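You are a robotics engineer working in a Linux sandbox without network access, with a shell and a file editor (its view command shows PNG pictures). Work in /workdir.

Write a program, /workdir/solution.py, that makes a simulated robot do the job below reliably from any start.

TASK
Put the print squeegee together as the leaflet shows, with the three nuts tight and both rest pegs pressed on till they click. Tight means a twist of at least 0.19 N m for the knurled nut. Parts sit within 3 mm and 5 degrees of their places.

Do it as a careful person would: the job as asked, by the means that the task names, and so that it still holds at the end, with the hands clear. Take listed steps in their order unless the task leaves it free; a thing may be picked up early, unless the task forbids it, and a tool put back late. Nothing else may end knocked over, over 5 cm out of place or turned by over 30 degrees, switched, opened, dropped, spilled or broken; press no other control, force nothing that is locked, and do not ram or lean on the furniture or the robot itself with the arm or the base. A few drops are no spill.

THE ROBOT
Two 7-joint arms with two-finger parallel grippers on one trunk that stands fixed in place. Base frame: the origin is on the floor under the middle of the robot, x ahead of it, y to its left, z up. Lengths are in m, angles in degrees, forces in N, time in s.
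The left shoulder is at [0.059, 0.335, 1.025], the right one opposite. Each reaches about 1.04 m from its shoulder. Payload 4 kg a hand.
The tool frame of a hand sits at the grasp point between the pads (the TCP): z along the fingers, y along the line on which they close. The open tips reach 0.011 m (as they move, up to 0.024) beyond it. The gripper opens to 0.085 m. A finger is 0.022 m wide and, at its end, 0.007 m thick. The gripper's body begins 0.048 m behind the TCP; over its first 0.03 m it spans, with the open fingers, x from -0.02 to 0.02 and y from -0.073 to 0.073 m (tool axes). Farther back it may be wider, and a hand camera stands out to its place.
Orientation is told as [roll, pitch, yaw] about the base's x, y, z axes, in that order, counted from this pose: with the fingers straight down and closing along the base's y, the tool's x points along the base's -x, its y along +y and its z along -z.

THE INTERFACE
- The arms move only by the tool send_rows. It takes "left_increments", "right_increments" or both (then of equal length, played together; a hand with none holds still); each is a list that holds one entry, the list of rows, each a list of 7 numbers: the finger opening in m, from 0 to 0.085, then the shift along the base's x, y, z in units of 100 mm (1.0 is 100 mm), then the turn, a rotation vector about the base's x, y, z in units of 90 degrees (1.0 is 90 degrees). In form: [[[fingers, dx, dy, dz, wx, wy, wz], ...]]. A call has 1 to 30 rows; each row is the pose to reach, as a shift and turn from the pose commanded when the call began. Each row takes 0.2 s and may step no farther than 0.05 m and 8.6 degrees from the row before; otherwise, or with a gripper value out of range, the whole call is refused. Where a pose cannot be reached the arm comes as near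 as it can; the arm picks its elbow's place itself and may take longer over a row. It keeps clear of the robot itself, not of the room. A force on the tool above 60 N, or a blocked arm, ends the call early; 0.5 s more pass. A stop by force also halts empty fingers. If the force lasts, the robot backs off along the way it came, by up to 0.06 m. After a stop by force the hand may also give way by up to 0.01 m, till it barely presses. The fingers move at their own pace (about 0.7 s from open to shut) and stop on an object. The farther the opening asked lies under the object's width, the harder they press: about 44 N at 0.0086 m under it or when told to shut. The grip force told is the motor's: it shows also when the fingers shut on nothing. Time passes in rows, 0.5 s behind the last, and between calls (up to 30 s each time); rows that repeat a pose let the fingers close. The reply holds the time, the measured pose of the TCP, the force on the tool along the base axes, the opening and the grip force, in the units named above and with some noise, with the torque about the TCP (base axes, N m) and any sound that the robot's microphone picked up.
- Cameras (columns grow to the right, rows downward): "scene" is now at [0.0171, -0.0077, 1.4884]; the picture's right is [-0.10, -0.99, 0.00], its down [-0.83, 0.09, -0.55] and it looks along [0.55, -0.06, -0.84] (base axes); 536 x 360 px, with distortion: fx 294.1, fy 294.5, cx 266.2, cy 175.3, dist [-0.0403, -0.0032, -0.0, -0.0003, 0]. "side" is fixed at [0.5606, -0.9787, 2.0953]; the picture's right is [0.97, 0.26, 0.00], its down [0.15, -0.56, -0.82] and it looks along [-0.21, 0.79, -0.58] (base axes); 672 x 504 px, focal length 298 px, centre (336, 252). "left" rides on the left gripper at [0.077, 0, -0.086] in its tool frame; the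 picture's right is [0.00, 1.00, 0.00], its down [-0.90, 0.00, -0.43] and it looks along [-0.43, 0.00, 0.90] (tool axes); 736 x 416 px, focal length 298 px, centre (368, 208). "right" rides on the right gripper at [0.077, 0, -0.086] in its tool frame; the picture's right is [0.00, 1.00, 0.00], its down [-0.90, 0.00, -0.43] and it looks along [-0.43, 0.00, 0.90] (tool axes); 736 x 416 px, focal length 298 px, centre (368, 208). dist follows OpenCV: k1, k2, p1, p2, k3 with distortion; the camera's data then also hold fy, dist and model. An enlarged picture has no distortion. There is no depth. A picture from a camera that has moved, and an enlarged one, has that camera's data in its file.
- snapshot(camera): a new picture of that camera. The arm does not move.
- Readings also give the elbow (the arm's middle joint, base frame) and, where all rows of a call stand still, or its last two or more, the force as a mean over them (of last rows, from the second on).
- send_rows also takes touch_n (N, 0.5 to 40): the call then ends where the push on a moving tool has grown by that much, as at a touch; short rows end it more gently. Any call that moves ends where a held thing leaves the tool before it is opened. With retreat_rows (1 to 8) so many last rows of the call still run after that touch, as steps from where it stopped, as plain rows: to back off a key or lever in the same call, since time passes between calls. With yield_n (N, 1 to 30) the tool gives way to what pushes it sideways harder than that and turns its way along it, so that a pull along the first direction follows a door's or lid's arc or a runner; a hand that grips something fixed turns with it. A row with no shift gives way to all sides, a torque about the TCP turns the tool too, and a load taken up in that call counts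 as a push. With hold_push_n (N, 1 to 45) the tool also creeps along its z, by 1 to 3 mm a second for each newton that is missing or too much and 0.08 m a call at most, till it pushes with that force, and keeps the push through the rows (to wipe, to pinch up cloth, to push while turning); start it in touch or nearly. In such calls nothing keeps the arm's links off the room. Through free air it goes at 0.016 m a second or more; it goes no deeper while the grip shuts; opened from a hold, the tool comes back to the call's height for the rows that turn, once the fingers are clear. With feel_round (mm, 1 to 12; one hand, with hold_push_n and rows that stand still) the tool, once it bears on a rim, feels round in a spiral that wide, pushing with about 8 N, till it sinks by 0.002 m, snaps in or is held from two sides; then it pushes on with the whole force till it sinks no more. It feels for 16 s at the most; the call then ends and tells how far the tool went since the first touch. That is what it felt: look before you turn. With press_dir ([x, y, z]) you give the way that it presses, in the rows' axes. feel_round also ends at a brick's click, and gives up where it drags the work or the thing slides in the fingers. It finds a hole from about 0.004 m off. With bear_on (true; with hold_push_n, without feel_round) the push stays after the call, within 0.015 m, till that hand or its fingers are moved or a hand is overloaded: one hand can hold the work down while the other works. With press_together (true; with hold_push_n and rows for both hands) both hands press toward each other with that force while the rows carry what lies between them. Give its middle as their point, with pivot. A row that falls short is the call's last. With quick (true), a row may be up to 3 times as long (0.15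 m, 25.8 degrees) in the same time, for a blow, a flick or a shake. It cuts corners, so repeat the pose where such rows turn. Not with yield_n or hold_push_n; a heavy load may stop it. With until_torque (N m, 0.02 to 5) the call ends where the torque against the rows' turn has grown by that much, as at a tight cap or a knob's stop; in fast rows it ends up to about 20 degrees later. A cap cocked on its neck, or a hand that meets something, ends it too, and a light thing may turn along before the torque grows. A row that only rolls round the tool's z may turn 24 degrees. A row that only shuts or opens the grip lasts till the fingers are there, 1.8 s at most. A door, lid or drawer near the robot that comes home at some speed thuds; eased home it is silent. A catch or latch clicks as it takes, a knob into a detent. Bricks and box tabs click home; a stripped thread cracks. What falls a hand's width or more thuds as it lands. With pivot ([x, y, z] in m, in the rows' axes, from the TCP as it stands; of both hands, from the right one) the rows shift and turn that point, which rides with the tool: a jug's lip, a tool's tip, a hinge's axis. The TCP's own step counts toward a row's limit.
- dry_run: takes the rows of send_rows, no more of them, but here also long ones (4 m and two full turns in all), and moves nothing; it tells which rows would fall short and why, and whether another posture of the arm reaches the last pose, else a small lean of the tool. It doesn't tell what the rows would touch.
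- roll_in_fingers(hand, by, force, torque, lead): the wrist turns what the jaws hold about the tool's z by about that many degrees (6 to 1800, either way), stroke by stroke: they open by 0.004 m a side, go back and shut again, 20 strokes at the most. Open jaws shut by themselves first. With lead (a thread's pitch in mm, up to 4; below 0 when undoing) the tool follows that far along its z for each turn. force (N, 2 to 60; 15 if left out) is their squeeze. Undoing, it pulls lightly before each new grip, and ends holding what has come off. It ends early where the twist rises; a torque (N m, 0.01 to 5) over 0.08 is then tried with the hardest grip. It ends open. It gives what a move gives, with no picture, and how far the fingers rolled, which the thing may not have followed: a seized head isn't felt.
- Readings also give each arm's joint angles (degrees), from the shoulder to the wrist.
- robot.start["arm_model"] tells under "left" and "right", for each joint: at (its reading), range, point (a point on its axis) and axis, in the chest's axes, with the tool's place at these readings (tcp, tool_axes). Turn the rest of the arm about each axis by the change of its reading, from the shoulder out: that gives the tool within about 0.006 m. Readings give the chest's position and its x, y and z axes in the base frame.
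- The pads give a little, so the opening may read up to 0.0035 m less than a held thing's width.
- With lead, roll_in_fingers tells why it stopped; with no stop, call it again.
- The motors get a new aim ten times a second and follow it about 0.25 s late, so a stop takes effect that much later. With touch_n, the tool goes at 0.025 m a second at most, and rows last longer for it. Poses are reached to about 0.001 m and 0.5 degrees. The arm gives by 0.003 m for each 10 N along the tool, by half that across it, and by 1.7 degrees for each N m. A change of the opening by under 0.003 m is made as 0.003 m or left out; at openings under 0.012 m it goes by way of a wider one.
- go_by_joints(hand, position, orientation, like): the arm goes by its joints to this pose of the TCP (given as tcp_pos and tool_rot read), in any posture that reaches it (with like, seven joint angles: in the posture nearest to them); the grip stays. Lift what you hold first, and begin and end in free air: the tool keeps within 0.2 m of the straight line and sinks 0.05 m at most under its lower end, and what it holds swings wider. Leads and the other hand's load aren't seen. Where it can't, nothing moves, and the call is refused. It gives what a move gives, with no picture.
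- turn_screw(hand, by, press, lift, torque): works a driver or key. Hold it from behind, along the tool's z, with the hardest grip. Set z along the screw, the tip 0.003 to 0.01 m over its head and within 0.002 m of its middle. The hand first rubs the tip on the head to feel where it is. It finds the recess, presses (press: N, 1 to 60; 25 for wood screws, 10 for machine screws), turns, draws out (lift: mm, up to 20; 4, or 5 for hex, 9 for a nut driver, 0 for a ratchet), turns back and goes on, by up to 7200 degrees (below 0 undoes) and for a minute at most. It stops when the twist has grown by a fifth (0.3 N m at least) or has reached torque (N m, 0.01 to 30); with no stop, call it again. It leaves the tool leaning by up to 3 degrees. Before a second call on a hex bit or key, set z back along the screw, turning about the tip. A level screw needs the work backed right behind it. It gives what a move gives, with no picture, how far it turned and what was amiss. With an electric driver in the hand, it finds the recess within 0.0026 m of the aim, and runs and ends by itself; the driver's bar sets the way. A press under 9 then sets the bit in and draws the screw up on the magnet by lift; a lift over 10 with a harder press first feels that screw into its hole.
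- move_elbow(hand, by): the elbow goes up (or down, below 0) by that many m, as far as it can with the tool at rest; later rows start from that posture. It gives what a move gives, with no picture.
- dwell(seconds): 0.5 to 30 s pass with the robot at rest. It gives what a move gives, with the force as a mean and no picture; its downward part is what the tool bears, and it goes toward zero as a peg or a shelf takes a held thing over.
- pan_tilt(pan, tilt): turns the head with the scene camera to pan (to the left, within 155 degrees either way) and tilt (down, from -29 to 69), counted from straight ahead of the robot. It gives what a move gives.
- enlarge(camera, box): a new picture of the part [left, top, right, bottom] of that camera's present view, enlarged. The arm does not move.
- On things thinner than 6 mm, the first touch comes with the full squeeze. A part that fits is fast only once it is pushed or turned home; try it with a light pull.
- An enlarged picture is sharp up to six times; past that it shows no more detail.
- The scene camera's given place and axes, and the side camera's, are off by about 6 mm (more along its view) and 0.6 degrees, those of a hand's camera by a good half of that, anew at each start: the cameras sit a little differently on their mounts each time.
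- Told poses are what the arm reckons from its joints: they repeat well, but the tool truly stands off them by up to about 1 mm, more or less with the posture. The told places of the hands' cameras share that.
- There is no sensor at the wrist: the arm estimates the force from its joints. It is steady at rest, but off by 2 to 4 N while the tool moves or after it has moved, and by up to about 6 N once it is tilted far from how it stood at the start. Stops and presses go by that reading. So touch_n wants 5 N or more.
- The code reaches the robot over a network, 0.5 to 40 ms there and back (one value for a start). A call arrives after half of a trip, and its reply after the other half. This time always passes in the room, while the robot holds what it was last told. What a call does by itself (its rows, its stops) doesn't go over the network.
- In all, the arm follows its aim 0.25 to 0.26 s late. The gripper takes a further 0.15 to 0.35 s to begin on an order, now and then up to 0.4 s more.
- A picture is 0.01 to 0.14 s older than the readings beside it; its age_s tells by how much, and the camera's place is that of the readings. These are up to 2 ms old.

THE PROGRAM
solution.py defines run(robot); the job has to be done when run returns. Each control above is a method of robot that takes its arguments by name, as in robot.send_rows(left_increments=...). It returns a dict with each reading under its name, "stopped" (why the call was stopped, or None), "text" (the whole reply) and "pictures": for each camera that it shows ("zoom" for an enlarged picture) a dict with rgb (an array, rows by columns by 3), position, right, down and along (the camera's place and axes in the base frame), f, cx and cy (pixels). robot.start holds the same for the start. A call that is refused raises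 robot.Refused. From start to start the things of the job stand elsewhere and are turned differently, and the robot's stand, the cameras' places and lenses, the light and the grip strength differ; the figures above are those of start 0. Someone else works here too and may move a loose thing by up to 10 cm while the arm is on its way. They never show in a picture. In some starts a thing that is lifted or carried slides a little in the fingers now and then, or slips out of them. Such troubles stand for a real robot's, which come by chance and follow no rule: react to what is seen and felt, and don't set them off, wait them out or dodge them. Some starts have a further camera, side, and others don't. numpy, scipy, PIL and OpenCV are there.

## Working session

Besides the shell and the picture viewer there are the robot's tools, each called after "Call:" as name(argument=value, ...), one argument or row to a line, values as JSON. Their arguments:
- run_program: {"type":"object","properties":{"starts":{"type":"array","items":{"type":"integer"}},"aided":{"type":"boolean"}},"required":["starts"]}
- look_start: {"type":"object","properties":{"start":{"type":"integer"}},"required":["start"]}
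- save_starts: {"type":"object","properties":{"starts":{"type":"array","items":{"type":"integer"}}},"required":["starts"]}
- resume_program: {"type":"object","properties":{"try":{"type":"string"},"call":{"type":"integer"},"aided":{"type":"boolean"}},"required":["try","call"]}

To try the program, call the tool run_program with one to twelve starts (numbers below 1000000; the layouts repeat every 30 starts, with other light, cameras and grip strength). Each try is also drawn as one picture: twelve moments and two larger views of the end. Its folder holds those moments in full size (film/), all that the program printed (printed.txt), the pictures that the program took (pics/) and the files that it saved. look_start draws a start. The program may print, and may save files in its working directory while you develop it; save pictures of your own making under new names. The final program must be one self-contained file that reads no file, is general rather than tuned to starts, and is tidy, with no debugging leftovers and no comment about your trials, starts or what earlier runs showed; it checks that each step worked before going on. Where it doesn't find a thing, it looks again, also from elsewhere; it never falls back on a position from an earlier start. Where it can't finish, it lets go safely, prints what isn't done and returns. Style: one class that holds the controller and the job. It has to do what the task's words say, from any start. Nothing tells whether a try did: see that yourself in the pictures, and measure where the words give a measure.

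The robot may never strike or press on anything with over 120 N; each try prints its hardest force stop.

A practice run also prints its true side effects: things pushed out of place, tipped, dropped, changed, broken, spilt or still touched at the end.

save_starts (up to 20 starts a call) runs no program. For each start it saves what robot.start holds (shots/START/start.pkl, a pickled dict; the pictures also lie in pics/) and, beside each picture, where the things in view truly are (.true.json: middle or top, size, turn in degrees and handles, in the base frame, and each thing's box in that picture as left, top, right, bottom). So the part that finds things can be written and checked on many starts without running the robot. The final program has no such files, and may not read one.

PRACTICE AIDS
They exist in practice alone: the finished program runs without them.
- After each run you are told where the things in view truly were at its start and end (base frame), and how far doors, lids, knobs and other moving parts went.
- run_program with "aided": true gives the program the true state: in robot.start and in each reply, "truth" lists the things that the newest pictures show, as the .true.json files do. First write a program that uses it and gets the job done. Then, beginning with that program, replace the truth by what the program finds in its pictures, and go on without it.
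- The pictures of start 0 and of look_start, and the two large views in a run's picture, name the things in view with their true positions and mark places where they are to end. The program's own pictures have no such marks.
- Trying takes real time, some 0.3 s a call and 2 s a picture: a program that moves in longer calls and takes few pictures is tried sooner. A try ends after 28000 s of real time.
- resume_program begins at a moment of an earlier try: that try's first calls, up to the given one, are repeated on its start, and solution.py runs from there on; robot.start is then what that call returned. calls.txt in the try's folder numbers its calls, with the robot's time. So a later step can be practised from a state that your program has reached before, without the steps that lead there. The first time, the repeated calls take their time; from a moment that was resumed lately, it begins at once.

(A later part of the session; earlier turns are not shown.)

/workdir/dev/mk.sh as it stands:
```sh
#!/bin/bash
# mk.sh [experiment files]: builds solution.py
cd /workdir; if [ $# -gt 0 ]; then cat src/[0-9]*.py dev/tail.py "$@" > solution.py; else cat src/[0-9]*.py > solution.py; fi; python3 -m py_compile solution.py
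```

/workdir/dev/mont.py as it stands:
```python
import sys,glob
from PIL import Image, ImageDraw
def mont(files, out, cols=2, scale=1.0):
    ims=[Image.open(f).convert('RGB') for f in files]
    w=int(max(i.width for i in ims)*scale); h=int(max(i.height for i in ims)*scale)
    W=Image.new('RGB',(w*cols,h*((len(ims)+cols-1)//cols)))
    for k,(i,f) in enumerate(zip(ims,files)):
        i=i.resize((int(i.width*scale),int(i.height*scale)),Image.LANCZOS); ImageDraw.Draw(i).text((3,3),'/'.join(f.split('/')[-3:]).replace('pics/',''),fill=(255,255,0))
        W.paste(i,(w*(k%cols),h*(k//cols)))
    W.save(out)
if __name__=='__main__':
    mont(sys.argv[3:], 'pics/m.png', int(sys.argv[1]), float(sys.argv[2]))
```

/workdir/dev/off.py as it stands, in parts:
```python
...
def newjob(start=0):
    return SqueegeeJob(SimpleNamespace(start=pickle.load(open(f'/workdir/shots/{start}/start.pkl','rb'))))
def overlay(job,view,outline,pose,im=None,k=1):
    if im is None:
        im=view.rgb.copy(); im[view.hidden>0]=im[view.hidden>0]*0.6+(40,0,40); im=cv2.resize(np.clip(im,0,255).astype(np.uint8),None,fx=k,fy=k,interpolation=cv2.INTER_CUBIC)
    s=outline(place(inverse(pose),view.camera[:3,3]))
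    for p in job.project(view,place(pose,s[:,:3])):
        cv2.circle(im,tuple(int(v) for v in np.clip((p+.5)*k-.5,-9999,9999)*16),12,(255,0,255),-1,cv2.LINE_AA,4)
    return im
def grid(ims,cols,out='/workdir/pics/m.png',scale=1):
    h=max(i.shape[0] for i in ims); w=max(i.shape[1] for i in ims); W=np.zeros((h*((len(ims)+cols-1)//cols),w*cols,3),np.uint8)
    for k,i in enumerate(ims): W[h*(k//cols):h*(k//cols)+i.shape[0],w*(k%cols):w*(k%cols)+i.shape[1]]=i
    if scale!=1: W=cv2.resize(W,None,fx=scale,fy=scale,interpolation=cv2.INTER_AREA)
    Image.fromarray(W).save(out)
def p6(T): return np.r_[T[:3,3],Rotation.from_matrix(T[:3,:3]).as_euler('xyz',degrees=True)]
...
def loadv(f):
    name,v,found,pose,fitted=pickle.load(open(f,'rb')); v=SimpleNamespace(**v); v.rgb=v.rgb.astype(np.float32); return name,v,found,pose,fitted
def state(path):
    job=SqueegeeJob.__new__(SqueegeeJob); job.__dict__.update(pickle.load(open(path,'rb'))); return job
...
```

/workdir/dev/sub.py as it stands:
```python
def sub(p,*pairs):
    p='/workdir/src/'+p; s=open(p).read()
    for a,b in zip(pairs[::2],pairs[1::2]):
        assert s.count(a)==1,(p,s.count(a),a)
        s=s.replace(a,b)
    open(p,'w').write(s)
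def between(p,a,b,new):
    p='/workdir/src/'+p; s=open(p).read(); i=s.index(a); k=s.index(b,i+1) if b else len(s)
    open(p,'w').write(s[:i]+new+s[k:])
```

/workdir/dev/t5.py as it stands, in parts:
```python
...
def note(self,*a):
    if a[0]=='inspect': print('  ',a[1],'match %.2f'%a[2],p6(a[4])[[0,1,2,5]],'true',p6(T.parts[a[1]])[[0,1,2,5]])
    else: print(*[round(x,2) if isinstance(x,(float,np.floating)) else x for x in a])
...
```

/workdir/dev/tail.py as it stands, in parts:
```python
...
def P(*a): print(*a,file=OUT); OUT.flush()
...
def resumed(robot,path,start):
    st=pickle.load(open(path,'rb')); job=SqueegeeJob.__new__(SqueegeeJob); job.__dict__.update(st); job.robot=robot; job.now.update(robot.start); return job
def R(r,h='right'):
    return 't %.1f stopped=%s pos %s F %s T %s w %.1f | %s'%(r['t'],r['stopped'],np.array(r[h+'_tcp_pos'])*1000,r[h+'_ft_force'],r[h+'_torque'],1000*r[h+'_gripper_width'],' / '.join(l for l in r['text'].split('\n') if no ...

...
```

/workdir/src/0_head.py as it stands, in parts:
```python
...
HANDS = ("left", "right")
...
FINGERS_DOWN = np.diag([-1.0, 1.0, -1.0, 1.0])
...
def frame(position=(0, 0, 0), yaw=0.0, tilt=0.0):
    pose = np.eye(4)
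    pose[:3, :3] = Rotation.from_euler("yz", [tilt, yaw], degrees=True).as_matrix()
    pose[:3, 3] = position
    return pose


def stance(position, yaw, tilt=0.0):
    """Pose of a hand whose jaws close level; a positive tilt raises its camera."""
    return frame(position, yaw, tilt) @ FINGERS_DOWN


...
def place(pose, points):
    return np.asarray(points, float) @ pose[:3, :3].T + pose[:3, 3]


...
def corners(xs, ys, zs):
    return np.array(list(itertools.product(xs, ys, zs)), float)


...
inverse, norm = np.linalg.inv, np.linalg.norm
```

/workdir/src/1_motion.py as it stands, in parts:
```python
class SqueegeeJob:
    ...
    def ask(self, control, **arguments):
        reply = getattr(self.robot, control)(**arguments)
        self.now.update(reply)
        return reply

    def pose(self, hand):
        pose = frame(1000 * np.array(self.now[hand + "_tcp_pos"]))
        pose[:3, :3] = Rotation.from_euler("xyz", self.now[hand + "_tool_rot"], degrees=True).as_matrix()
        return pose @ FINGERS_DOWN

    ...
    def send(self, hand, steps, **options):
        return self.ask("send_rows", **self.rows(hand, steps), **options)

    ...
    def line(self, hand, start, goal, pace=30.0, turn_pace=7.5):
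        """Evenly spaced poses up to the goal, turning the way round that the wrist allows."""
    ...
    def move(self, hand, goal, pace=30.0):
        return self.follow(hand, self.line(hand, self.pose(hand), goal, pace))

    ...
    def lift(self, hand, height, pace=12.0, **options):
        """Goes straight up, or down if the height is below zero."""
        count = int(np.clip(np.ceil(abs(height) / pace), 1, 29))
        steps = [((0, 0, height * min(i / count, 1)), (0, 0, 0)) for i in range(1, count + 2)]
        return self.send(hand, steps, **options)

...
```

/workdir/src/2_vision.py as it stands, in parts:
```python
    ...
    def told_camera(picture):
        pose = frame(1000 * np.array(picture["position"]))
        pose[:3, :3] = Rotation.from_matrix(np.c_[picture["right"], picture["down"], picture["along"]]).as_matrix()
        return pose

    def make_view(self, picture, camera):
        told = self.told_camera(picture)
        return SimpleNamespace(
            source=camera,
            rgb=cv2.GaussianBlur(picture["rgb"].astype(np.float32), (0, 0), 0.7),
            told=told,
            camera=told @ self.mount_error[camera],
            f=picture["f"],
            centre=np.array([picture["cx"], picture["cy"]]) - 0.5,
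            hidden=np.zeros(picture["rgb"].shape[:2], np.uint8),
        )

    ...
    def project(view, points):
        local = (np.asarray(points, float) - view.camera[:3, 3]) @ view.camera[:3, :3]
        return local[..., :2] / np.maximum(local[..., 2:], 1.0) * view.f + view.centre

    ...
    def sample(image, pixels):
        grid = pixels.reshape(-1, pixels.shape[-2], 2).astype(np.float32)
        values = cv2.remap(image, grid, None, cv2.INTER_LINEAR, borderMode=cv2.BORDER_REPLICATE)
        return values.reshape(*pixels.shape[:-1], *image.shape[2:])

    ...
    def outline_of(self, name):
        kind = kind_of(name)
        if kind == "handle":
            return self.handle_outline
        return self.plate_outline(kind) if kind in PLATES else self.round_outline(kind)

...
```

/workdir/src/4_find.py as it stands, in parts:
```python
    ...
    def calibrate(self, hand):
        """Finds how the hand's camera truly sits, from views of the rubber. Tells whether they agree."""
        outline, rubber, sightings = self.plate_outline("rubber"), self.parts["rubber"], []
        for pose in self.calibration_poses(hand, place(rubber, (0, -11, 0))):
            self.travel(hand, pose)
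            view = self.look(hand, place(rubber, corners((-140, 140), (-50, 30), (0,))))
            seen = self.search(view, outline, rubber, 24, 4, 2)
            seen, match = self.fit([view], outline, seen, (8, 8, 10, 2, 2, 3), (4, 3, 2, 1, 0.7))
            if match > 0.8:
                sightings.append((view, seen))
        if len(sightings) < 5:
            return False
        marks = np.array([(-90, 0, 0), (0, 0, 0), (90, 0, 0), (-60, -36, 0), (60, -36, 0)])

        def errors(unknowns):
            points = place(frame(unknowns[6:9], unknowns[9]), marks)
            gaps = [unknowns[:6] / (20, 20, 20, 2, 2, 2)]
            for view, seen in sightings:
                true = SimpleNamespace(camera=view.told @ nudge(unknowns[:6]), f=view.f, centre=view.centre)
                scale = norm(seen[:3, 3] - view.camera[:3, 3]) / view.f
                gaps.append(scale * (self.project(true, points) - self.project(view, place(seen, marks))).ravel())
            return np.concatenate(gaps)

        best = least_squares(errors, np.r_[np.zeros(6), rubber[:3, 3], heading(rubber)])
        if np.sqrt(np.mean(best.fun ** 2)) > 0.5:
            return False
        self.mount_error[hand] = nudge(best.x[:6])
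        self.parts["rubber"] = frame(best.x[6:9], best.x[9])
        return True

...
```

```bash
cd /workdir; grep -v "fits\|touch" runs/025_start3/out.txt | sed 's/  */ /g; s/array//g' | cut -c1-190
```

```text
[ 0.26 3.69 -1.68 0.03 -0.02 0.09] [ 0.16 1. 1.3 0.46 -0.28 0.28]
 212.8 v00_inspect_nut3.jpg match 0.99 change [-0.74 1.4 -0.25 0. 0. -0. ] at [419.26 1.4 739.75 0. 0. -0. ]
 216.1 v01_inspect_nut3.jpg match 0.95 change [ 0.38 -0.23 0. 0. 0. 0. ] at [419.64 1.17 739.75 0. 0. -0. ]
above true [([420., -1., 747.])] in tool [[ 2.81 -0.37 40.09]] tool [419.7 1.6 787.1 0.1 -0.3 90.1] held 
 221.1 v02_inspect_nut3.jpg match 0.97 change [-0.29 0.24 0. 0. 0. 0. ] at [419.35 1.41 739.75 0. 0. 0. ]
down true [([420., -1., 747.])] in tool [[ 2.61 -0.14 20.89]] tool [419.9 1.5 767.9 0.1 -0.3 90. ] held 
 223.6 v03_inspect_nut3.jpg match 0.94 change [ 1.42 0.21 0. 0. 0. -0. ] at [420.77 1.62 739.75 0. 0. -0. ]
shut true [([421., -1., 747.])] in tool [[ 2.6 -1.13 19.98]] tool [419.9 1.5 767. 0.1 -0.3 90. ] held 
 224.7 v04_hold_nut3.jpg match 0.96 change [-0.27 -0.02 0.4 0.04 0.02 0. ] at [420.79 1.35 740.15 0.04 0.02 90. ]
 227.1 v05_hold_nut3.jpg match 0.95 change [-0.41 -0.25 -0. 0.05 0.92 0. ] at [420.35 1.13 765.45 0.1 0.94 90.1 ]
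lifted true [([421., -1., 772.])] in tool [[ 2.91 -1.83 20.08]] tool [419.2 1.8 792.1 0.1 -0.3 90.1] held [ 0.81 -1.19 26.65]
 230.9 v06_hold_nut3.jpg match 1.00 change [-1.51 -1. -0.51 0.02 -1.43 0.5 ] at [502.71 62.91 795.17 -0.07 -0.29 160.3 ]
moved true [([503., 61., 802.])] in tool [[ 3.28 -0.38 20.2 ]] tool [499.8 61.7 822.2 -0.1 -0.1 160.3] held [ 2.38 -2.08 27.02]
 241.2 set down 0.04
 251.7 v07_inspect_nut3.jpg match 0.98 change [-1.41 -0.01 -0.02 -0.09 0.27 -0.2 ] at [419.52 1.26 739.76 -0. 0. 0. ]
 254.3 v08_inspect_nut3.jpg match 0.97 change [ 0.14 0.01 0. 0. 0. -0. ] at [419.66 1.27 739.76 -0. 0. -0. ]
above true [([420., 1., 747.])] in tool [[-0.03 0.39 40.4 ]] tool [419.4 1.1 787.4 0.3 -0.1 -90.1] held 
 257.6 v09_inspect_nut3.jpg match 0.97 change [-0.18 0.03 0. 0. -0. -0. ] at [419.48 1.3 739.76 -0. 0. -0. ]
down true [([420., 1., 747.])] in tool [[-0.66 -0.01 20.7 ]] tool [419.9 1.7 767.7 0.3 -0.1 -90.1] held 
 260.2 v10_inspect_nut3.jpg match 0.97 change [ 0.06 -0.07 0. -0. -0. -0. ] at [419.55 1.23 739.76 -0. -0. -0. ]
shut true [([420., 1., 747.])] in tool [[-0.66 -0.01 20.6 ]] tool [419.9 1.7 767.6 0.3 -0.1 -90.1] held 
 261.4 v11_hold_nut3.jpg match 0.98 change [-0.25 -0.02 0.2 0.02 0.41 0. ] at [419.53 1.48 739.96 0.02 0.41 -90.1 ]
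 263.8 v12_hold_nut3.jpg match 0.98 change [ 0.35 -0.21 -0.41 0.03 -0.03 -0. ] at [418.92 1.24 764.95 0.05 0.38 -90.1 ]
lifted true [([420., 1., 772.])] in tool [[-0.46 0.49 20.6 ]] tool [419.4 1.5 792.6 0.3 -0.1 -90.1] held [-0.22 -0.63 27.65]
 267.6 v13_hold_nut3.jpg match 0.99 change [-0.32 0.33 0.16 0.03 -0.16 -0.1 ] at [499.73 60.8 795.21 -0.32 0.22 -20.3 ]
moved true [([500., 61., 802.])] in tool [[-0.19 0.01 20.7 ]] tool [499.8 61.1 822.7 -0.1 -0.1 -20.3] held [ 0. -0.26 27.49]
 276.9 set down 0.25
```

```bash
cd /workdir; cat > dev/t7.py <<'E'
exec(open('/workdir/dev/off.py').read())
import glob
j=state('runs/022_start3/step2.pkl'); ims=[]
for n,t in ((1,[419.7,1.6,787.1,0.1,-0.3,90.1]),(3,[419.9,1.5,767.,0.1,-0.3,90.]),(5,[419.2,1.8,792.1,0.1,-0.3,90.1]),(6,[499.8,61.7,822.2,-0.1,-0.1,160.3])):
    f=glob.glob('runs/025_start3/v%02d*.pkl'%n)[0]; name,v,found,pose,_=loadv(f)
    T=frame(t[:3]); T[:3,:3]=Rotation.from_euler('xyz',t[3:],degrees=True).as_matrix(); T=T@FINGERS_DOWN
    print(p6(inverse(T)@v.told), v.f, v.centre, p6(inverse(T)@found))
    if n>1: ims.append(overlay(j,v,j.outline_of(name),found))
print(p6(j.mount['left'])); grid(ims,3,scale=0.6)
E
python3 dev/t7.py
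```

```text
[ 75.05  -0.82 -85.8  -25.5   -0.01  90.08] 1345.9 [387.8 121.7] [  0.68  -0.02  47.35 179.7    0.1  -89.9 ]
[ 75.15  -0.65 -85.9  -25.51  -0.01  89.97] 1198.8 [385.6  36.6] [  0.03  -0.92  27.25 179.7    0.1  -90.  ]
[ 75.25  -0.82 -85.7  -25.52  -0.02  90.06] 1198.8 [401.7  36.6] [   0.81   -1.19   26.65  180.     -1.24 -180.  ]
[ 77.25  -1.73 -85.83 -25.45  -0.04  90.01] 1192.3 [399.5  39.5] [   2.38   -2.08   27.02 -179.97    0.19 -180.  ]
[ 76.15   1.72 -85.86 -25.51   0.01  89.96]
```

View /workdir/pics/m.png

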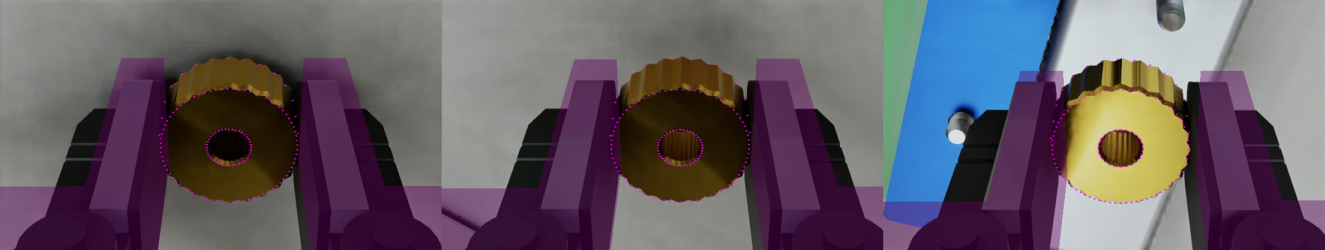

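```bash
cd /workdir; python3 - <<'E'
exec(open('/workdir/dev/sub.py').read())
sub('2_vision.py','''        told = self.told_camera(picture)
        return''','''        told = self.pose(camera) @ self.mount[camera] if camera in HANDS else self.told_camera(picture)
        return''')
sub('4_find.py','''        if np.sqrt(np.mean(best.fun''','''        self.note("calibrated", len(sightings), float(np.sqrt(np.mean(best.fun ** 2))), best.x)
        if np.sqrt(np.mean(best.fun''')
exec(open('/workdir/dev/off.py').read())
for s in range(6):
    j=newjob(s); print(s,[(j.mount[h][:3,3]-(77,0,-86)).round(1) for h in HANDS])
E
dev/mk.sh dev/full.py
```

```text
0 [array([-1.2, -0.8,  0. ]), array([0. , 0.2, 0.1])]
1 [array([1.1, 0.9, 0.2]), array([-0.1, -0.4,  0.1])]
2 [array([-1.6,  0.5,  0.1]), array([0.5, 0.6, 0.4])]
3 [array([-0.8,  1.7,  0.1]), array([ 0.4, -0.2,  0.4])]
4 [array([-1.3,  1.2, -0.1]), array([0.4, 0.3, 0.2])]
5 [array([ 0.7, -1. , -0.2]), array([-0.7, -0.3,  0.1])]
```

Call:
run_program(
  starts=[4,11,3,14,18,12],
)

```text
start 4: the program ran to its end; ended at 1158 s after 465 calls; force stops 0; side effects: none; picture: runs/026_start4/film.png
truly, at the start (base frame, m): squeegee handle middle [0.667, 0.006, 0.757], turned 134.0 degrees; squeegee rubber middle [0.613, -0.069, 0.756], turned -40.0 degrees; clamp bar middle [0.77, 0.093, 0.755], turned -48.0 degrees; knurled nut middle [0.617, -0.186, 0.747], turned -50.0 degrees; knurled nut middle [0.758, -0.17, 0.747], turned 14.0 degrees; knurled nut middle [0.505, -0.063, 0.747], turned 12.0 degrees; rest peg middle [0.557, 0.23, 0.749], turned -173.0 degrees; rest peg middle [0.722, 0.05, 0.749], turned -156.0 degrees; batten rest middle [0.613, -0.069, 0.746], turned -40.0 degrees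; motor plug middle [0.795, -0.317, 0.746], turned 45.0 degrees; motor plug middle [0.839, -0.273, 0.746], turned 45.0 degrees
truly, at the end (base frame, m): squeegee handle middle [0.599, 0.067, 0.757], turned 133.0 degrees; squeegee rubber middle [0.623, 0.09, 0.752], turned 133.0 degrees; clamp bar middle [0.614, 0.082, 0.76], turned -47.0 degrees; knurled nut middle [0.614, 0.082, 0.771], turned -76.0 degrees; knurled nut middle [0.553, 0.148, 0.771], turned -7.0 degrees; knurled nut middle [0.676, 0.016, 0.771], turned -19.0 degrees; rest peg middle [0.556, 0.089, 0.776], turned 91.0 degrees; rest peg middle [0.617, 0.023, 0.776], turned 90.0 degrees
The squeegee is put together.

start 11: the program ran to its end; ended at 367 s after 226 calls; force stops 0; side effects: none; picture: runs/026_start11/film.png
truly, at the start (base frame, m): squeegee handle middle [0.614, 0.057, 0.757], turned -42.0 degrees; squeegee rubber middle [0.537, -0.061, 0.756], turned -45.0 degrees; clamp bar middle [0.717, 0.11, 0.755], turned -51.0 degrees; knurled nut middle [0.705, -0.097, 0.747], turned -104.0 degrees; knurled nut middle [0.683, -0.234, 0.747], turned -69.0 degrees; knurled nut middle [0.659, -0.173, 0.747], turned 94.0 degrees; rest peg middle [0.478, -0.09, 0.749], turned 68.0 degrees; rest peg middle [0.515, 0.053, 0.749], turned 22.0 degrees; batten rest middle [0.537, -0.061, 0.746], turned -45.0 degrees; motor plug middle [0.725, -0.317, 0.746], turned 45.0 degrees; batten rest middle [0.717, 0.11, 0.746], turned -51.0 degrees
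truly, at the end (base frame, m): squeegee handle middle [0.614, 0.057, 0.757], turned -42.0 degrees; squeegee rubber middle [0.537, -0.061, 0.756], turned -45.0 degrees; clamp bar middle [0.717, 0.11, 0.755], turned -51.0 degrees; knurled nut middle [0.705, -0.097, 0.747], turned -104.0 degrees; knurled nut middle [0.683, -0.234, 0.747], turned -69.0 degrees; knurled nut middle [0.659, -0.173, 0.747], turned 94.0 degrees; rest peg middle [0.478, -0.09, 0.749], turned 68.0 degrees; rest peg middle [0.549, -0.003, 0.749], turned 112.0 degrees
Setback: the peg 2 is not where it was seen
Setback: no hand can take the peg 2 where it lies
Setback: no hand can take the peg 2 where it lies
Setback: no hand can take the peg 2 where it lies
Setback: no hand can take the peg 2 where it lies
Setback: no hand can take the peg 2 where it lies
Setback: no hand can take the peg 2 where it lies
Setback: no hand can take the peg 2 where it lies
Setback: no hand can take the peg 2 where it lies
Setback: no hand can take the peg 2 where it lies
Setback: no hand can take the peg 2 where it lies
Setback: no hand can take the peg 2 where it lies
Not done: rubber, bar, nut at -90 mm, nut at +0 mm, nut at +90 mm, peg at -45 mm, peg at +45 mm

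start 3: the program ran to its end; ended at 1149 s after 440 calls; force stops 0; side effects: none; picture: runs/026_start3/film.png
truly, at the start (base frame, m): squeegee handle middle [0.553, 0.036, 0.757], turned 143.0 degrees; squeegee rubber middle [0.529, -0.105, 0.756], turned -47.0 degrees; clamp bar middle [0.655, 0.079, 0.755], turned -48.0 degrees; knurled nut middle [0.696, -0.169, 0.747], turned 144.0 degrees; knurled nut middle [0.639, -0.243, 0.747], turned -154.0 degrees; knurled nut middle [0.709, -0.116, 0.747], turned -102.0 degrees; rest peg middle [0.303, 0.019, 0.749], turned 115.0 degrees; rest peg middle [0.453, 0.209, 0.749], turned 158.0 degrees; batten rest middle [0.529, -0.105, 0.746], turned -47.0 degrees; leaflet middle [0.761, 0.209, 0.873], turned -38.0 degrees; batten rest middle [0.655, 0.079, 0.746], turned -48.0 degrees; motor plug middle [0.689, -0.352, 0.746], turned 45.0 degrees; motor plug middle [0.733, -0.308, 0.746], turned 45.0 degrees; motor plug middle [0.737, -0.356, 0.746], turned 45.0 degrees; motor plug middle [0.777, -0.265, 0.746], turned 45.0 degrees; motor plug middle [0.78, -0.312, 0.746], turned 45.0 degrees
truly, at the end (base frame, m): squeegee handle middle [0.554, 0.036, 0.757], turned 143.0 degrees; squeegee rubber middle [0.573, 0.061, 0.752], turned 143.0 degrees; clamp bar middle [0.567, 0.053, 0.76], turned -37.0 degrees; knurled nut middle [0.495, 0.107, 0.771], turned 146.0 degrees; knurled nut middle [0.638, -0.001, 0.771], turned 147.0 degrees; knurled nut middle [0.567, 0.053, 0.771], turned -108.0 degrees; rest peg middle [0.58, -0.004, 0.776], turned -9.0 degrees; rest peg middle [0.508, 0.05, 0.776], turned -27.0 degrees
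The squeegee is put together.

start 14: the program ran to its end; ended at 1246 s after 503 calls; force stops 0; side effects: none; picture: runs/026_start14/film.png
truly, at the start (base frame, m): squeegee handle middle [0.582, 0.035, 0.757], turned -44.0 degrees; squeegee rubber middle [0.502, -0.092, 0.756], turned -45.0 degrees; clamp bar middle [0.691, 0.048, 0.755], turned -42.0 degrees; knurled nut middle [0.471, -0.145, 0.747], turned 174.0 degrees; knurled nut middle [0.844, -0.111, 0.747], turned 75.0 degrees; knurled nut middle [0.764, -0.123, 0.747], turned 167.0 degrees; rest peg middle [0.44, 0.058, 0.749], turned -125.0 degrees; rest peg middle [0.562, -0.054, 0.749], turned 0.0 degrees; batten rest middle [0.502, -0.092, 0.746], turned -45.0 degrees; leaflet middle [0.814, 0.189, 0.873], turned -54.0 degrees; batten rest middle [0.691, 0.048, 0.746], turned -42.0 degrees; motor plug middle [0.689, -0.352, 0.746], turned 45.0 degrees; motor plug middle [0.733, -0.308, 0.746], turned 45.0 degrees; motor plug middle [0.777, -0.265, 0.746], turned 45.0 degrees; motor plug middle [0.737, -0.356, 0.746], turned 45.0 degrees; motor plug middle [0.78, -0.312, 0.746], turned 45.0 degrees
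truly, at the end (base frame, m): squeegee handle middle [0.586, 0.034, 0.757], turned -44.0 degrees; squeegee rubber middle [0.563, 0.012, 0.752], turned -44.0 degrees; clamp bar middle [0.571, 0.019, 0.76], turned -44.0 degrees; knurled nut middle [0.506, 0.082, 0.771], turned 157.0 degrees; knurled nut middle [0.635, -0.044, 0.771], turned -9.0 degrees; knurled nut middle [0.571, 0.019, 0.771], turned 132.0 degrees; rest peg middle [0.565, 0.078, 0.776], turned -11.0 degrees; rest peg middle [0.63, 0.015, 0.776], turned 98.0 degrees
Setback: the nut 3 is not where it was seen
Setback: the peg is not home
The squeegee is put together.

start 18: the program ran to its end; ended at 1546 s after 628 calls; force stops 0; side effects: none; picture: runs/026_start18/film.png
truly, at the start (base frame, m): squeegee handle middle [0.632, -0.08, 0.757], turned -47.0 degrees; squeegee rubber middle [0.48, -0.165, 0.756], turned -60.0 degrees; clamp bar middle [0.678, -0.005, 0.755], turned -47.0 degrees; knurled nut middle [0.638, -0.252, 0.747], turned 108.0 degrees; knurled nut middle [0.751, -0.247, 0.747], turned -34.0 degrees; knurled nut middle [0.66, -0.326, 0.747], turned 140.0 degrees; rest peg middle [0.347, -0.067, 0.749], turned -41.0 degrees; rest peg middle [0.554, -0.11, 0.749], turned -58.0 degrees; batten rest middle [0.48, -0.165, 0.746], turned -60.0 degrees; motor plug middle [0.689, -0.423, 0.746], turned 45.0 degrees; batten rest middle [0.678, -0.005, 0.746], turned -47.0 degrees; motor plug middle [0.733, -0.379, 0.746], turned 45.0 degrees; motor plug middle [0.737, -0.426, 0.746], turned 45.0 degrees; leaflet middle [0.824, 0.07, 0.873], turned -48.0 degrees
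truly, at the end (base frame, m): squeegee handle middle [0.631, -0.081, 0.757], turned -49.0 degrees; squeegee rubber middle [0.607, -0.102, 0.752], turned -48.0 degrees; clamp bar middle [0.615, -0.095, 0.76], turned -48.0 degrees; knurled nut middle [0.556, -0.028, 0.771], turned 104.0 degrees; knurled nut middle [0.675, -0.163, 0.771], turned 162.0 degrees; knurled nut middle [0.616, -0.095, 0.771], turned 21.0 degrees; rest peg middle [0.433, -0.024, 0.752], turned -61.0 degrees; rest peg middle [0.48, 0.048, 0.752], turned -121.0 degrees
Setback: the right arm does not reach its aim
Setback: the right arm does not reach its aim
Setback: the right arm does not reach its aim
Setback: the right arm does not reach its aim
Setback: the left arm does not reach its aim
Setback: the right arm does not reach its aim
Setback: the right arm does not reach its aim
Setback: the left arm does not reach its aim
Setback: the right arm does not reach its aim
Setback: the right arm does not reach its aim
Setback: the right arm does not reach its aim
Setback: the right arm does not reach its aim
Not done: peg at -45 mm, peg at +45 mm

start 12: the program ran to its end; ended at 1248 s after 504 calls; force stops 0; side effects: none; picture: runs/026_start12/film.png
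truly, at the start (base frame, m): squeegee handle middle [0.639, 0.02, 0.757], turned -38.0 degrees; squeegee rubber middle [0.525, -0.019, 0.756], turned -43.0 degrees; clamp bar middle [0.672, 0.163, 0.755], turned -60.0 degrees; knurled nut middle [0.828, -0.028, 0.747], turned 6.0 degrees; knurled nut middle [0.531, -0.153, 0.747], turned 10.0 degrees; knurled nut middle [0.704, -0.183, 0.747], turned 13.0 degrees; rest peg middle [0.463, 0.172, 0.749], turned -129.0 degrees; rest peg middle [0.387, 0.104, 0.749], turned -113.0 degrees; batten rest middle [0.672, 0.163, 0.746], turned -60.0 degrees; batten rest middle [0.525, -0.019, 0.746], turned -43.0 degrees; leaflet middle [0.82, 0.262, 0.873], turned -42.0 degrees
truly, at the end (base frame, m): squeegee handle middle [0.635, 0.029, 0.757], turned -38.0 degrees; squeegee rubber middle [0.616, 0.004, 0.752], turned -38.0 degrees; clamp bar middle [0.622, 0.013, 0.76], turned -39.0 degrees; knurled nut middle [0.692, -0.043, 0.771], turned -63.0 degrees; knurled nut middle [0.551, 0.068, 0.771], turned -58.0 degrees; knurled nut middle [0.622, 0.013, 0.771], turned -20.0 degrees; rest peg middle [0.681, 0.015, 0.776], turned -30.0 degrees; rest peg middle [0.61, 0.07, 0.776], turned -11.0 degrees
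Setback: the nut 2 is not where it was seen
Setback: the right arm was stopped on its way: stopped in row 5 (right hand): the held thing left the tool; the commanded pose is now the measured one
Setback: the peg is not home
Setback: the peg is not home
The squeegee is put together.
```

```bash
cd /workdir; for d in runs/026_start*; do echo $d; grep calibrated $d/out.txt | sed 's/  */ /g'; grep -o " aim .* hold \[[^]]*\]" $d/out.txt | sed 's/.*hold//; s/  */ /g' | tr '\n' ' '; echo; grep SHORT $d/out.txt | sed 's/  */ /g' | cut -c1-330 | head -3; done
```

```text
runs/026_start11
 53.0 calibrated 8 0.15 [ -4.36 -1.99 -1.2 0.05 0.2 0.21 545.31 -53.41 760.95 -45.52]
 92.1 calibrated 8 0.17 [ 0.54 -3.07 -3.14 0.24 0.08 0.21 545.59 -53.82 760.84 -45.61]

runs/026_start12
 53.7 calibrated 8 0.13 [ -2.48 -3.43 -5.73 0.19 0.05 0.18 532.33 -11.46 761.04 -43.5 ]
 93.7 calibrated 5 0.2 [ 1.91 6.06 -6.35 -0.11 0.21 -0.09 532.22 -10.95 761.66 -42.37]
 [ 0.26 0.31 27.36]  [-0.87 0.12 27.61]  [-0.05 -0.1 27. ]  [ 0.11 0.34 31.37]  [-0.32 0.35 31.4 ] 
runs/026_start14
 55.2 calibrated 8 0.13 [ 0.61 1.77 3.61 -0.24 0.15 -0.14 509.62 -84.29 761.04 -45.1 ]
 93.8 calibrated 8 0.12 [ 2.78 1.92 3.45 -0.07 -0.19 -0.51 509.56 -83.2 760.85 -44.67]
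 [ 0.05 0.13 27.2 ]  [ 0.44 -0.12 26.93]  [-0.11 -0.25 27.35]  [-0.67 0.09 31.12]  [ 0.17 0.09 31.12] 
runs/026_start18
 54.1 calibrated 6 0.15 [ -3.51 -4.66 3.31 0.04 -0.04 -0.02 489.75 -160.31 760.47 -60.19]
 92.5 calibrated 8 0.15 [ -3.13 1.64 -0.14 -0.3 -0.03 -0.36 489.75 -159.59 760.37 -60.29]
 [ 0.39 0.14 27.17]  [ 0.03 0.18 26.82]  [-0.02 0.21 26.85] 
1130.0 SHORT [432.03 -23.82 790.58 0. 0. -90. ] [492.77 65.03 2.13] [175.6, -75.5, 94.5, 101.5, 76.8, 82.0, -6.3] right hand would fall short: row 1 (row 1: joint 1 at its end (1 is at the shoulder); short by 0.01 m and 1.0 degrees; another posture of the arm reaches the last pose)
1192.4 SHORT [432.42 -23.26 790.53 0. 0. -90. ] [493.41 65.07 2.19] [175.3, -75.7, 94.3, 101.5, 76.9, 81.9, -5.9] right hand would fall short: row 1 (row 1: joint 1 at its end (1 is at the shoulder); short by 0.01 m and 1.0 degrees; another posture of the arm reaches the last pose)
1256.3 SHORT [ 432.66 -23.29 790.58 0. 0. -120. ] [493.58 65.08 -27.76] [175.5, -78.9, 90.6, 101.5, 79.9, 86.3, -33.8] right hand would fall short: row 1 (row 1: joint 1 at its end (1 is at the shoulder); short by 0.011 m and 3.0 degrees; another posture of the arm reaches the last pose)
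runs/026_start3
 54.7 calibrated 8 0.21 [ -1.28 3.19 -1.86 0.1 -0.11 0.03 535. -97.11 760.81 -47.35]
 92.6 calibrated 8 0.16 [ 0.6 1.71 0.86 0.41 -0.34 0.25 536.34 -97.53 761.38 -47.21]
 [-0.61 0.01 26.98]  [ 0.46 0.07 27.49]  [-0.23 -0.15 27.37]  [ 0.36 -0.09 31.48]  [-0.23 0. 30.96] 
runs/026_start4
 52.5 calibrated 8 0.17 [ 1.46 -0.19 3.76 0.07 -0.2 0.07 619.97 -60.71 760.77 -39.85]
 92.3 calibrated 8 0.23 [ -3.19 0.05 -0.63 0.05 -0.17 0.22 619.8 -59.41 760.25 -39.81]
 [ 0.15 0.16 27.73]  [-0.35 0.39 27.25]  [ 1.12 0.19 27.11]  [-0.67 0.21 31.07]  [-0.36 0.28 31.22] 
```

```bash
cd /workdir; for s in 12 14; do grep -B7 "SETBACK the peg is not home" runs/026_start$s/out.txt | grep "pushed\|pressed\|inspect_peg.jpg\|on pin" | sed 's/  */ /g' | cut -c1-120; done; grep -h "pushed\|pressed\|on pin" runs/026_start{3,4,12,14}/out.txt | sed 's/  */ /g' | cut -c1-70 | tr '\n' '|'; echo; grep " roll " runs/026_start18/out.txt | sed 's/.*strokes: [0-9]*//' | cut -c1-70 | tail -9; grep "hold at" runs/026_start18/out.txt
```

```text
1053.8 on pin 4.29
1056.7 pushed 3.59 [-5.2, 3.3, 16.1] None
1064.5 v60_inspect_peg.jpg match 0.89 change [-0.13 -0.11 3.88 0. -0. 0. ] at [606.72 72.32 767.81 -0. 0.01 -38.64]
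1075.6 pressed 2.84 [-10.2, 4.7, 38.6] None
1188.2 on pin 4.42
1191.1 pushed 0.82 [-7.6, 2.6, 19.8] None
1198.8 v73_inspect_peg.jpg match 1.00 change [-0.01 0.22 3.42 -0. 0. -0. ] at [677.59 15.97 767.48 -0. 0.02 -38.87]
1207.5 pressed 3.6 [-9.8, 4.9, 37.4] None
1187.2 on pin 4.8
1190.1 pushed 3.8 [-7.8, 1.7, 12.5] None
1197.5 v73_inspect_peg.jpg match 1.00 change [-0.1 0.01 3.37 0. -0. -0. ] at [628.78 15. 767.44 0. 0. -44.51]
1207.2 pressed 2.89 [-14.0, 6.9, 37.8] None
1030.5 on pin 4.43|1033.4 pushed 3.43 [-3.2, 3.3, 13.3] None|1049.2 pressed -0.96 [-10.2, 8.7, 38.0] snap|1120.6 on pin 5.0|1123.7 pushed 0.2 [-2.6, 3.0, 12.0] snap|1143.4 pressed -1.19 [-9.0, 7.3, 38.2] None|1045.9 on pin 3.82|1048.6 pushed -0.88 [-7.1, 5.1, 19.5] snap|1067.3 pressed -0.67 [-12.4, 8.5, 38.2] None|1132.4 on pin 3.41|1135.1 pushed -0.49 [-5.9, 4.9, 20.3] snap|1151.7 pressed -0.36 [-10.9, 6.9, 38.2] None|1053.8 on pin 4.29|1056.7 pushed 3.59 [-5.2, 3.3, 16.1] None|1075.6 pressed 2.84 [-10.2, 4.7, 38.6] None|1106.7 pressed -0.93 [-13.3, 6.8, 38.5] None|1188.2 on pin 4.42|1191.1 pushed 0.82 [-7.6, 2.6, 19.8] None|1207.5 pressed 3.6 [-9.8, 4.9, 37.4] None|1241.1 pressed -0.76 [-11.3, 5.8, 37.7] snap|1106.5 on pin 3.42|1109.2 pushed -0.28 [-3.3, 1.8, 7.6] snap|1126.5 pressed -0.81 [-10.5, 6.8, 36.7] None|1187.2 on pin 4.8|1190.1 pushed 3.8 [-7.8, 1.7, 12.5] None|1207.2 pressed 2.89 [-14.0, 6.9, 37.8] None|1239.6 pressed -0.62 [-12.3, 7.2, 38.2] None|
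 [174.7, -68.7, 116.3, 70.7, 59.8, 73.6, -140.8] 
 [175.2, -68.5, 116.4, 70.1, 59.9, 74.7, -169.6] 
 [175.2, -67.7, 118.3, 70.0, 57.4, 73.2, -167.8] 
 [172.9, -77.6, 99.4, 69.4, 74.5, 86.1, 32.7] 
 [173.3, -75.8, 102.9, 69.2, 71.5, 83.9, 8.8] 
 [171.0, -71.7, 116.0, 60.0, 60.6, 78.2, -88.7] 
 [172.1, -68.8, 122.4, 60.4, 54.5, 74.9, -157.0] 
 [168.7, -76.3, 105.0, 61.3, 70.6, 83.2, -22.2] 
 [169.1, -75.2, 107.6, 61.0, 68.2, 81.9, -46.2] 
 382.5 hold at -0.16 248.39 [629.95  54.76 -44.37]
 643.1 hold at -0.27 277.17 [380.72  37.45 -84.16]
 941.1 hold at -0.87 273.34 [482.32  56.68 -96.8 ]
```

```bash
cd /workdir; python3 dev/mont.py 2 0.8 $(ls runs/026_start11/v*inspect_peg*.jpg | tail -1) $(ls runs/026_start18/film/* | tail -3 | head -1)
```

```text
(no output)
```

View /workdir/pics/m.png

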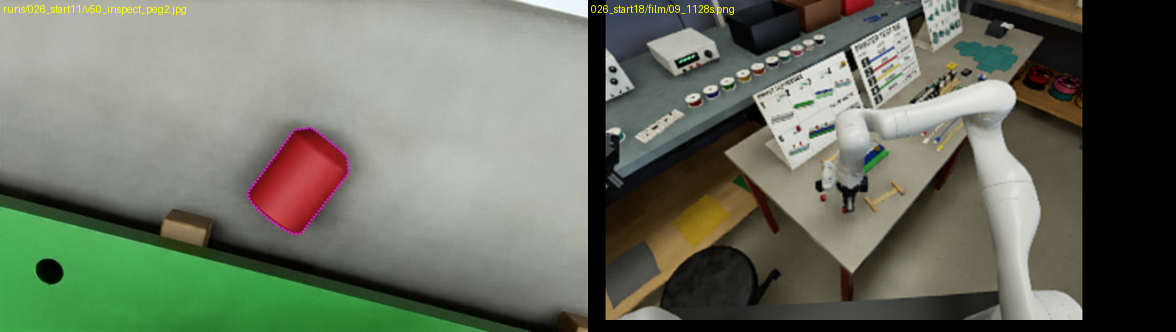

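```bash
cd /workdir; awk '$2>1064 && $2<1078' runs/026_start12/calls.txt | tr '\n' ';'; echo; awk '$2>1130 && $2<1150' runs/026_start18/calls.txt | tr '\n' ';'; cat > dev/e10.py <<'E'
def run(robot):
    job=resumed(robot,'/workdir/runs/026_start12/step5.pkl',0); h='left'; job.jaws[h]=0
    Z=((0,0,0),(0,0,0))
    def S(tag,r): P(tag,R(r,h))
    S('start',job.ask('dwell',seconds=0.5))
    for f in (12,20,28,38):
        S('push %d'%f,job.send(h,[Z]*8,hold_push_n=f))
    S('long',job.send(h,[Z]*25,hold_push_n=38))
    S('yield',job.send(h,[Z]*12,hold_push_n=38,yield_n=2))
    job.lift(h,30)
E
dev/mk.sh dev/e10.py
```

```text
393 1064.5 s dwell;394 1064.5 s enlarge;395 1066.2 s send_rows;396 1067.1 s send_rows;397 1068.0 s send_rows;398 1068.9 s send_rows;399 1072.1 s send_rows;400 1073.5 s send_rows;401 1075.6 s send_rows;402 1076.9 s send_rows;
373 1131.3 s send_rows;374 1134.7 s send_rows;375 1135.7 s dwell;376 1135.7 s enlarge;377 1144.2 s dwell;378 1144.2 s enlarge;379 1148.6 s send_rows;380 1149.6 s dwell;381 1149.6 s enlarge;
```

Call:
resume_program(
  try="026_start12",
  call=400,
)

```text
start 12: the program ran to its end; ended at 1093 s after 8 calls; force stops 0; side effects: sq foot1 is still touched; picture: runs/027_start12/film.png
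truly, at the start (base frame, m): squeegee handle middle [0.639, 0.02, 0.757], turned -38.0 degrees; squeegee rubber middle [0.525, -0.019, 0.756], turned -43.0 degrees; clamp bar middle [0.672, 0.163, 0.755], turned -60.0 degrees; knurled nut middle [0.828, -0.028, 0.747], turned 6.0 degrees; knurled nut middle [0.531, -0.153, 0.747], turned 10.0 degrees; knurled nut middle [0.704, -0.183, 0.747], turned 13.0 degrees; rest peg middle [0.463, 0.172, 0.749], turned -129.0 degrees; rest peg middle [0.387, 0.104, 0.749], turned -113.0 degrees; batten rest middle [0.672, 0.163, 0.746], turned -60.0 degrees; batten rest middle [0.525, -0.019, 0.746], turned -43.0 degrees; leaflet middle [0.82, 0.262, 0.873], turned -42.0 degrees
truly, at the end (base frame, m): squeegee handle middle [0.632, 0.031, 0.757], turned -38.0 degrees; squeegee rubber middle [0.612, 0.005, 0.752], turned -38.0 degrees; clamp bar middle [0.618, 0.014, 0.76], turned -39.0 degrees; knurled nut middle [0.689, -0.041, 0.771], turned -63.0 degrees; knurled nut middle [0.548, 0.07, 0.771], turned -58.0 degrees; knurled nut middle [0.619, 0.014, 0.771], turned -20.0 degrees; rest peg middle [0.463, 0.172, 0.749], turned -129.0 degrees; rest peg middle [0.607, 0.072, 0.776], turned -11.0 degrees; batten rest middle [0.673, 0.164, 0.746], turned -60.0 degrees; batten rest middle [0.525, -0.019, 0.746], turned -43.0 degrees; leaflet middle [0.82, 0.262, 0.873], turned -42.0 degrees; motor plug middle [0.812, -0.229, 0.746], turned 45.0 degrees; motor plug middle [0.768, -0.273, 0.746], turned 45.0 degrees; motor plug middle [0.725, -0.317, 0.746], turned 45.0 degrees; motor plug middle [0.816, -0.277, 0.746], turned 45.0 degrees; motor plug middle [0.772, -0.32, 0.746], turned 45.0 degrees
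```

```bash
cd /workdir; cut -c1-250 runs/027_start12/out.txt | sed 's/  */ /g'; cat > dev/e10.py <<'E'
def run(robot):
    job=resumed(robot,'/workdir/runs/026_start18/step5.pkl',0); h='right'
    def S(tag,r): P(tag,R(r,h)[:260],r[h+'_joint angles'],r[h+'_elbow'])
    S('start',job.ask('dwell',seconds=0.5))
    home=stance((410,-520,970),-70); job.move(h,home); S('home',job.now)
    try: S('joints',job.ask('go_by_joints',hand=h,position=job.now[h+'_tcp_pos'],orientation=job.now[h+'_tool_rot'],like=[-27,20,-66,87,18,85,60]))
    except robot.Refused as e: P('refused',e)
    for k in range(3): S('elbow',job.ask('move_elbow',hand=h,by=-0.05))
E
dev/mk.sh dev/e10.py
```

```text
start t 1074.5 stopped=None pos [608. 71.9 815.9] F [-1.4, 0.4, 0.4] T [-0.18, -0.22, -0.05] w 0.0 | 
push 12 t 1076.6 stopped=None pos [609.4 71.4 815.9] F [-4.2, 1.8, 12.5] T [-0.06, -0.14, -0.05] w 0.0 | 
push 20 t 1078.7 stopped=None pos [608.5 72.1 811.6] F [-7.5, 4.7, 19.4] T [-0.07, 0.12, 0.02] w 0.0 | heard: snap
push 28 t 1080.8 stopped=None pos [608.8 72.1 811.5] F [-9.3, 6.0, 28.2] T [-0.02, 0.19, 0.0] w 0.0 | 
push 38 t 1082.9 stopped=None pos [609. 71.8 811.4] F [-12.7, 7.7, 37.2] T [0.04, 0.29, -0.01] w 0.0 | 
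long t 1088.4 stopped=None pos [609.5 71.6 811.4] F [-12.7, 7.7, 37.1] T [0.07, 0.29, 0.02] w 0.0 | 
yield t 1091.3 stopped=None pos [608.3 72.2 811. ] F [-0.2, 1.3, 37.6] T [-0.09, -0.05, -0.01] w 0.0 | 
```

Call:
resume_program(
  try="026_start18",
  call=374,
)

```text
start 18: the program ran to its end; ended at 1150 s after 6 calls; force stops 0; side effects: none; picture: runs/028_start18/film.png
truly, at the start (base frame, m): squeegee handle middle [0.632, -0.08, 0.757], turned -47.0 degrees; squeegee rubber middle [0.48, -0.165, 0.756], turned -60.0 degrees; clamp bar middle [0.678, -0.005, 0.755], turned -47.0 degrees; knurled nut middle [0.638, -0.252, 0.747], turned 108.0 degrees; knurled nut middle [0.751, -0.247, 0.747], turned -34.0 degrees; knurled nut middle [0.66, -0.326, 0.747], turned 140.0 degrees; rest peg middle [0.347, -0.067, 0.749], turned -41.0 degrees; rest peg middle [0.554, -0.11, 0.749], turned -58.0 degrees; batten rest middle [0.48, -0.165, 0.746], turned -60.0 degrees; motor plug middle [0.689, -0.423, 0.746], turned 45.0 degrees; batten rest middle [0.678, -0.005, 0.746], turned -47.0 degrees; motor plug middle [0.733, -0.379, 0.746], turned 45.0 degrees; motor plug middle [0.737, -0.426, 0.746], turned 45.0 degrees; leaflet middle [0.824, 0.07, 0.873], turned -48.0 degrees
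truly, at the end (base frame, m): squeegee handle middle [0.631, -0.081, 0.757], turned -49.0 degrees; squeegee rubber middle [0.607, -0.102, 0.752], turned -48.0 degrees; clamp bar middle [0.615, -0.095, 0.76], turned -48.0 degrees; knurled nut middle [0.556, -0.028, 0.771], turned 104.0 degrees; knurled nut middle [0.675, -0.163, 0.771], turned 162.0 degrees; knurled nut middle [0.616, -0.095, 0.771], turned 21.0 degrees; rest peg middle [0.432, -0.024, 0.752], turned -61.0 degrees; rest peg middle [0.48, 0.048, 0.752], turned -121.0 degrees; motor plug middle [0.689, -0.423, 0.746], turned 45.0 degrees; motor plug middle [0.737, -0.426, 0.746], turned 45.0 degrees; motor plug middle [0.733, -0.379, 0.746], turned 45.0 degrees; batten rest middle [0.48, -0.166, 0.746], turned -60.0 degrees
```

```bash
cd /workdir; cut -c1-350 runs/028_start18/out.txt | sed 's/  */ /g'
```

```text
start t 1135.7 stopped=None pos [ 330.2 -450. 1104.5] F [1.9, -0.7, -1.1] T [0.15, 0.42, 0.2] w 29.3 | [104.4, -55.8, 47.6, 99.1, 43.4, 117.5, 60.9] [0.153, -0.6629, 1.2648]
home t 1137.6 stopped=None pos [ 409.6 -520.4 969.2] F [2.8, -1.0, -1.1] T [0.01, 0.23, 0.35] w 85.2 | [102.2, -61.5, 73.6, 103.0, 58.3, 97.8, 78.5] [0.1471, -0.686, 1.231]
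joints t 1145.9 stopped=None pos [ 409.7 -520.8 969.1] F [1.6, -0.6, -1.4] T [0.17, -0.01, 0.14] w 85.2 | [-71.4, 29.6, -62.9, 100.1, 28.2, 67.9, 110.4] [0.1159, -0.5251, 1.3931]
elbow t 1147.3 stopped=None pos [ 409.8 -520.7 969. ] F [1.2, -2.7, -1.7] T [0.33, -0.11, 0.18] w 85.2 | [-76.7, 41.1, -81.3, 99.9, 41.8, 76.7, 96.6] [0.112, -0.5969, 1.346]
elbow t 1148.5 stopped=None pos [ 409.7 -520.6 969. ] F [1.5, -1.1, -0.6] T [0.22, 0.09, 0.23] w 85.2 | [-77.0, 50.0, -92.1, 99.9, 50.2, 85.1, 88.0] [0.1201, -0.643, 1.2999]
elbow t 1149.5 stopped=None pos [ 409.9 -520.3 969.1] F [2.9, -0.9, -0.8] T [0.17, 0.29, 0.2] w 85.2 | [-75.6, 57.3, -100.1, 100.0, 56.0, 92.8, 81.7] [0.1351, -0.6729, 1.2572]
```

```bash
cd /workdir; cat > dev/t7.py <<'E'
exec(open('/workdir/dev/off.py').read())
import os
ims=[]
for s in [s for s in range(20) if os.path.exists(f'shots/{s}/pics/000_side.png')][:2]:
    j=newjob(s); p=j.lens['side']; v=SimpleNamespace(camera=j.told_camera(p),f=p['f'],centre=np.array([p['cx'],p['cy']])); im=p['rgb'].copy()
    for y in (520,-520):
        a,b=j.project(v,[(410,y,970),(410,y,0)]).astype(int); cv2.line(im,tuple(a),tuple(b),(255,0,255),1); cv2.circle(im,tuple(a),4,(255,0,255),-1)
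    ims.append(im)
grid(ims,2)
E
python3 dev/t7.py
```

```text
(no output)
```

View /workdir/pics/m.png

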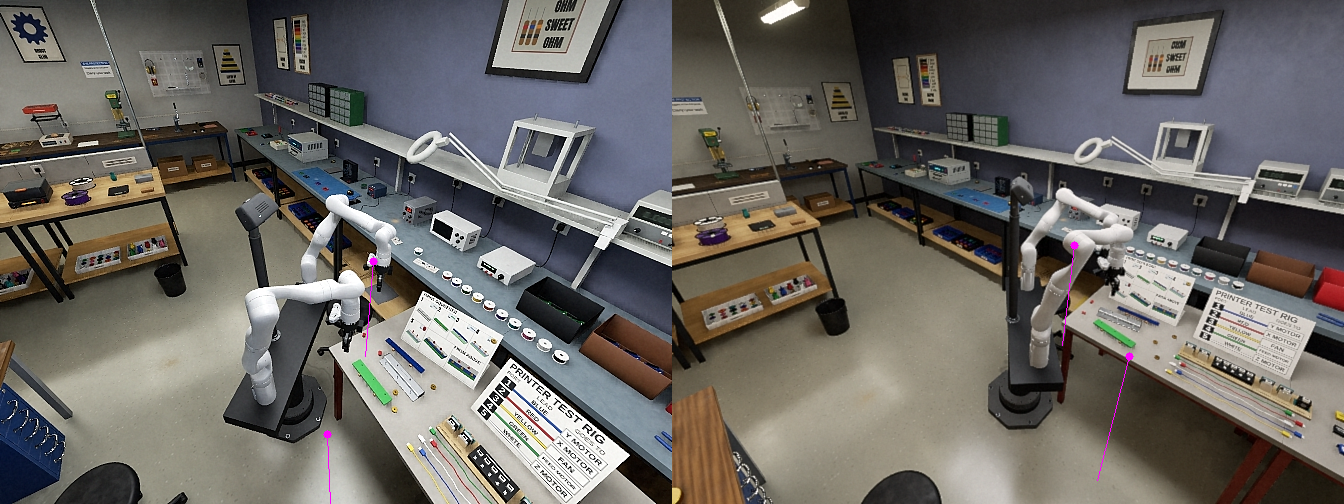

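```bash
cd /workdir; cat > dev/t7.py <<'E'
exec(open('/workdir/dev/off.py').read())
ims=[]
for run in ('026_start18','026_start12'):
    j=state(f'runs/{run}/step5.pkl')
    fs=[f for f in sorted(glob.glob(f'runs/{run}/pics/*.json')) if 'true' not in f]
    big=[f for f in fs if abs(json.load(open(f))['position'][2]-1.49)<0.03 and json.load(open(f))['f']<700][-1]
    p=json.load(open(big)); p['rgb']=np.array(Image.open(big[:-4]+'png').convert('RGB')); v=j.make_view(p,'scene')
    for n in ('rest of rubber','rest of bar'):
        pts=corners(np.arange(-50,50,.25)[::-1],np.arange(-90,90,.25),[12])[:,[1,0,2]]
        im=j.sample(v.rgb,j.project(v,place(j.parts[n],pts)).reshape(400,720,2)).astype(np.uint8).copy()
        for x in range(-80,90,10):
            for y in range(-40,50,10): cv2.circle(im,(4*(x+90),4*(50-y)),2 if x and y else 3,(255,0,255) if x and y else (0,0,255),-1)
        ims.append(im)
grid(ims,2,scale=0.8)
E
python3 dev/t7.py
```

```text
(no output)
```

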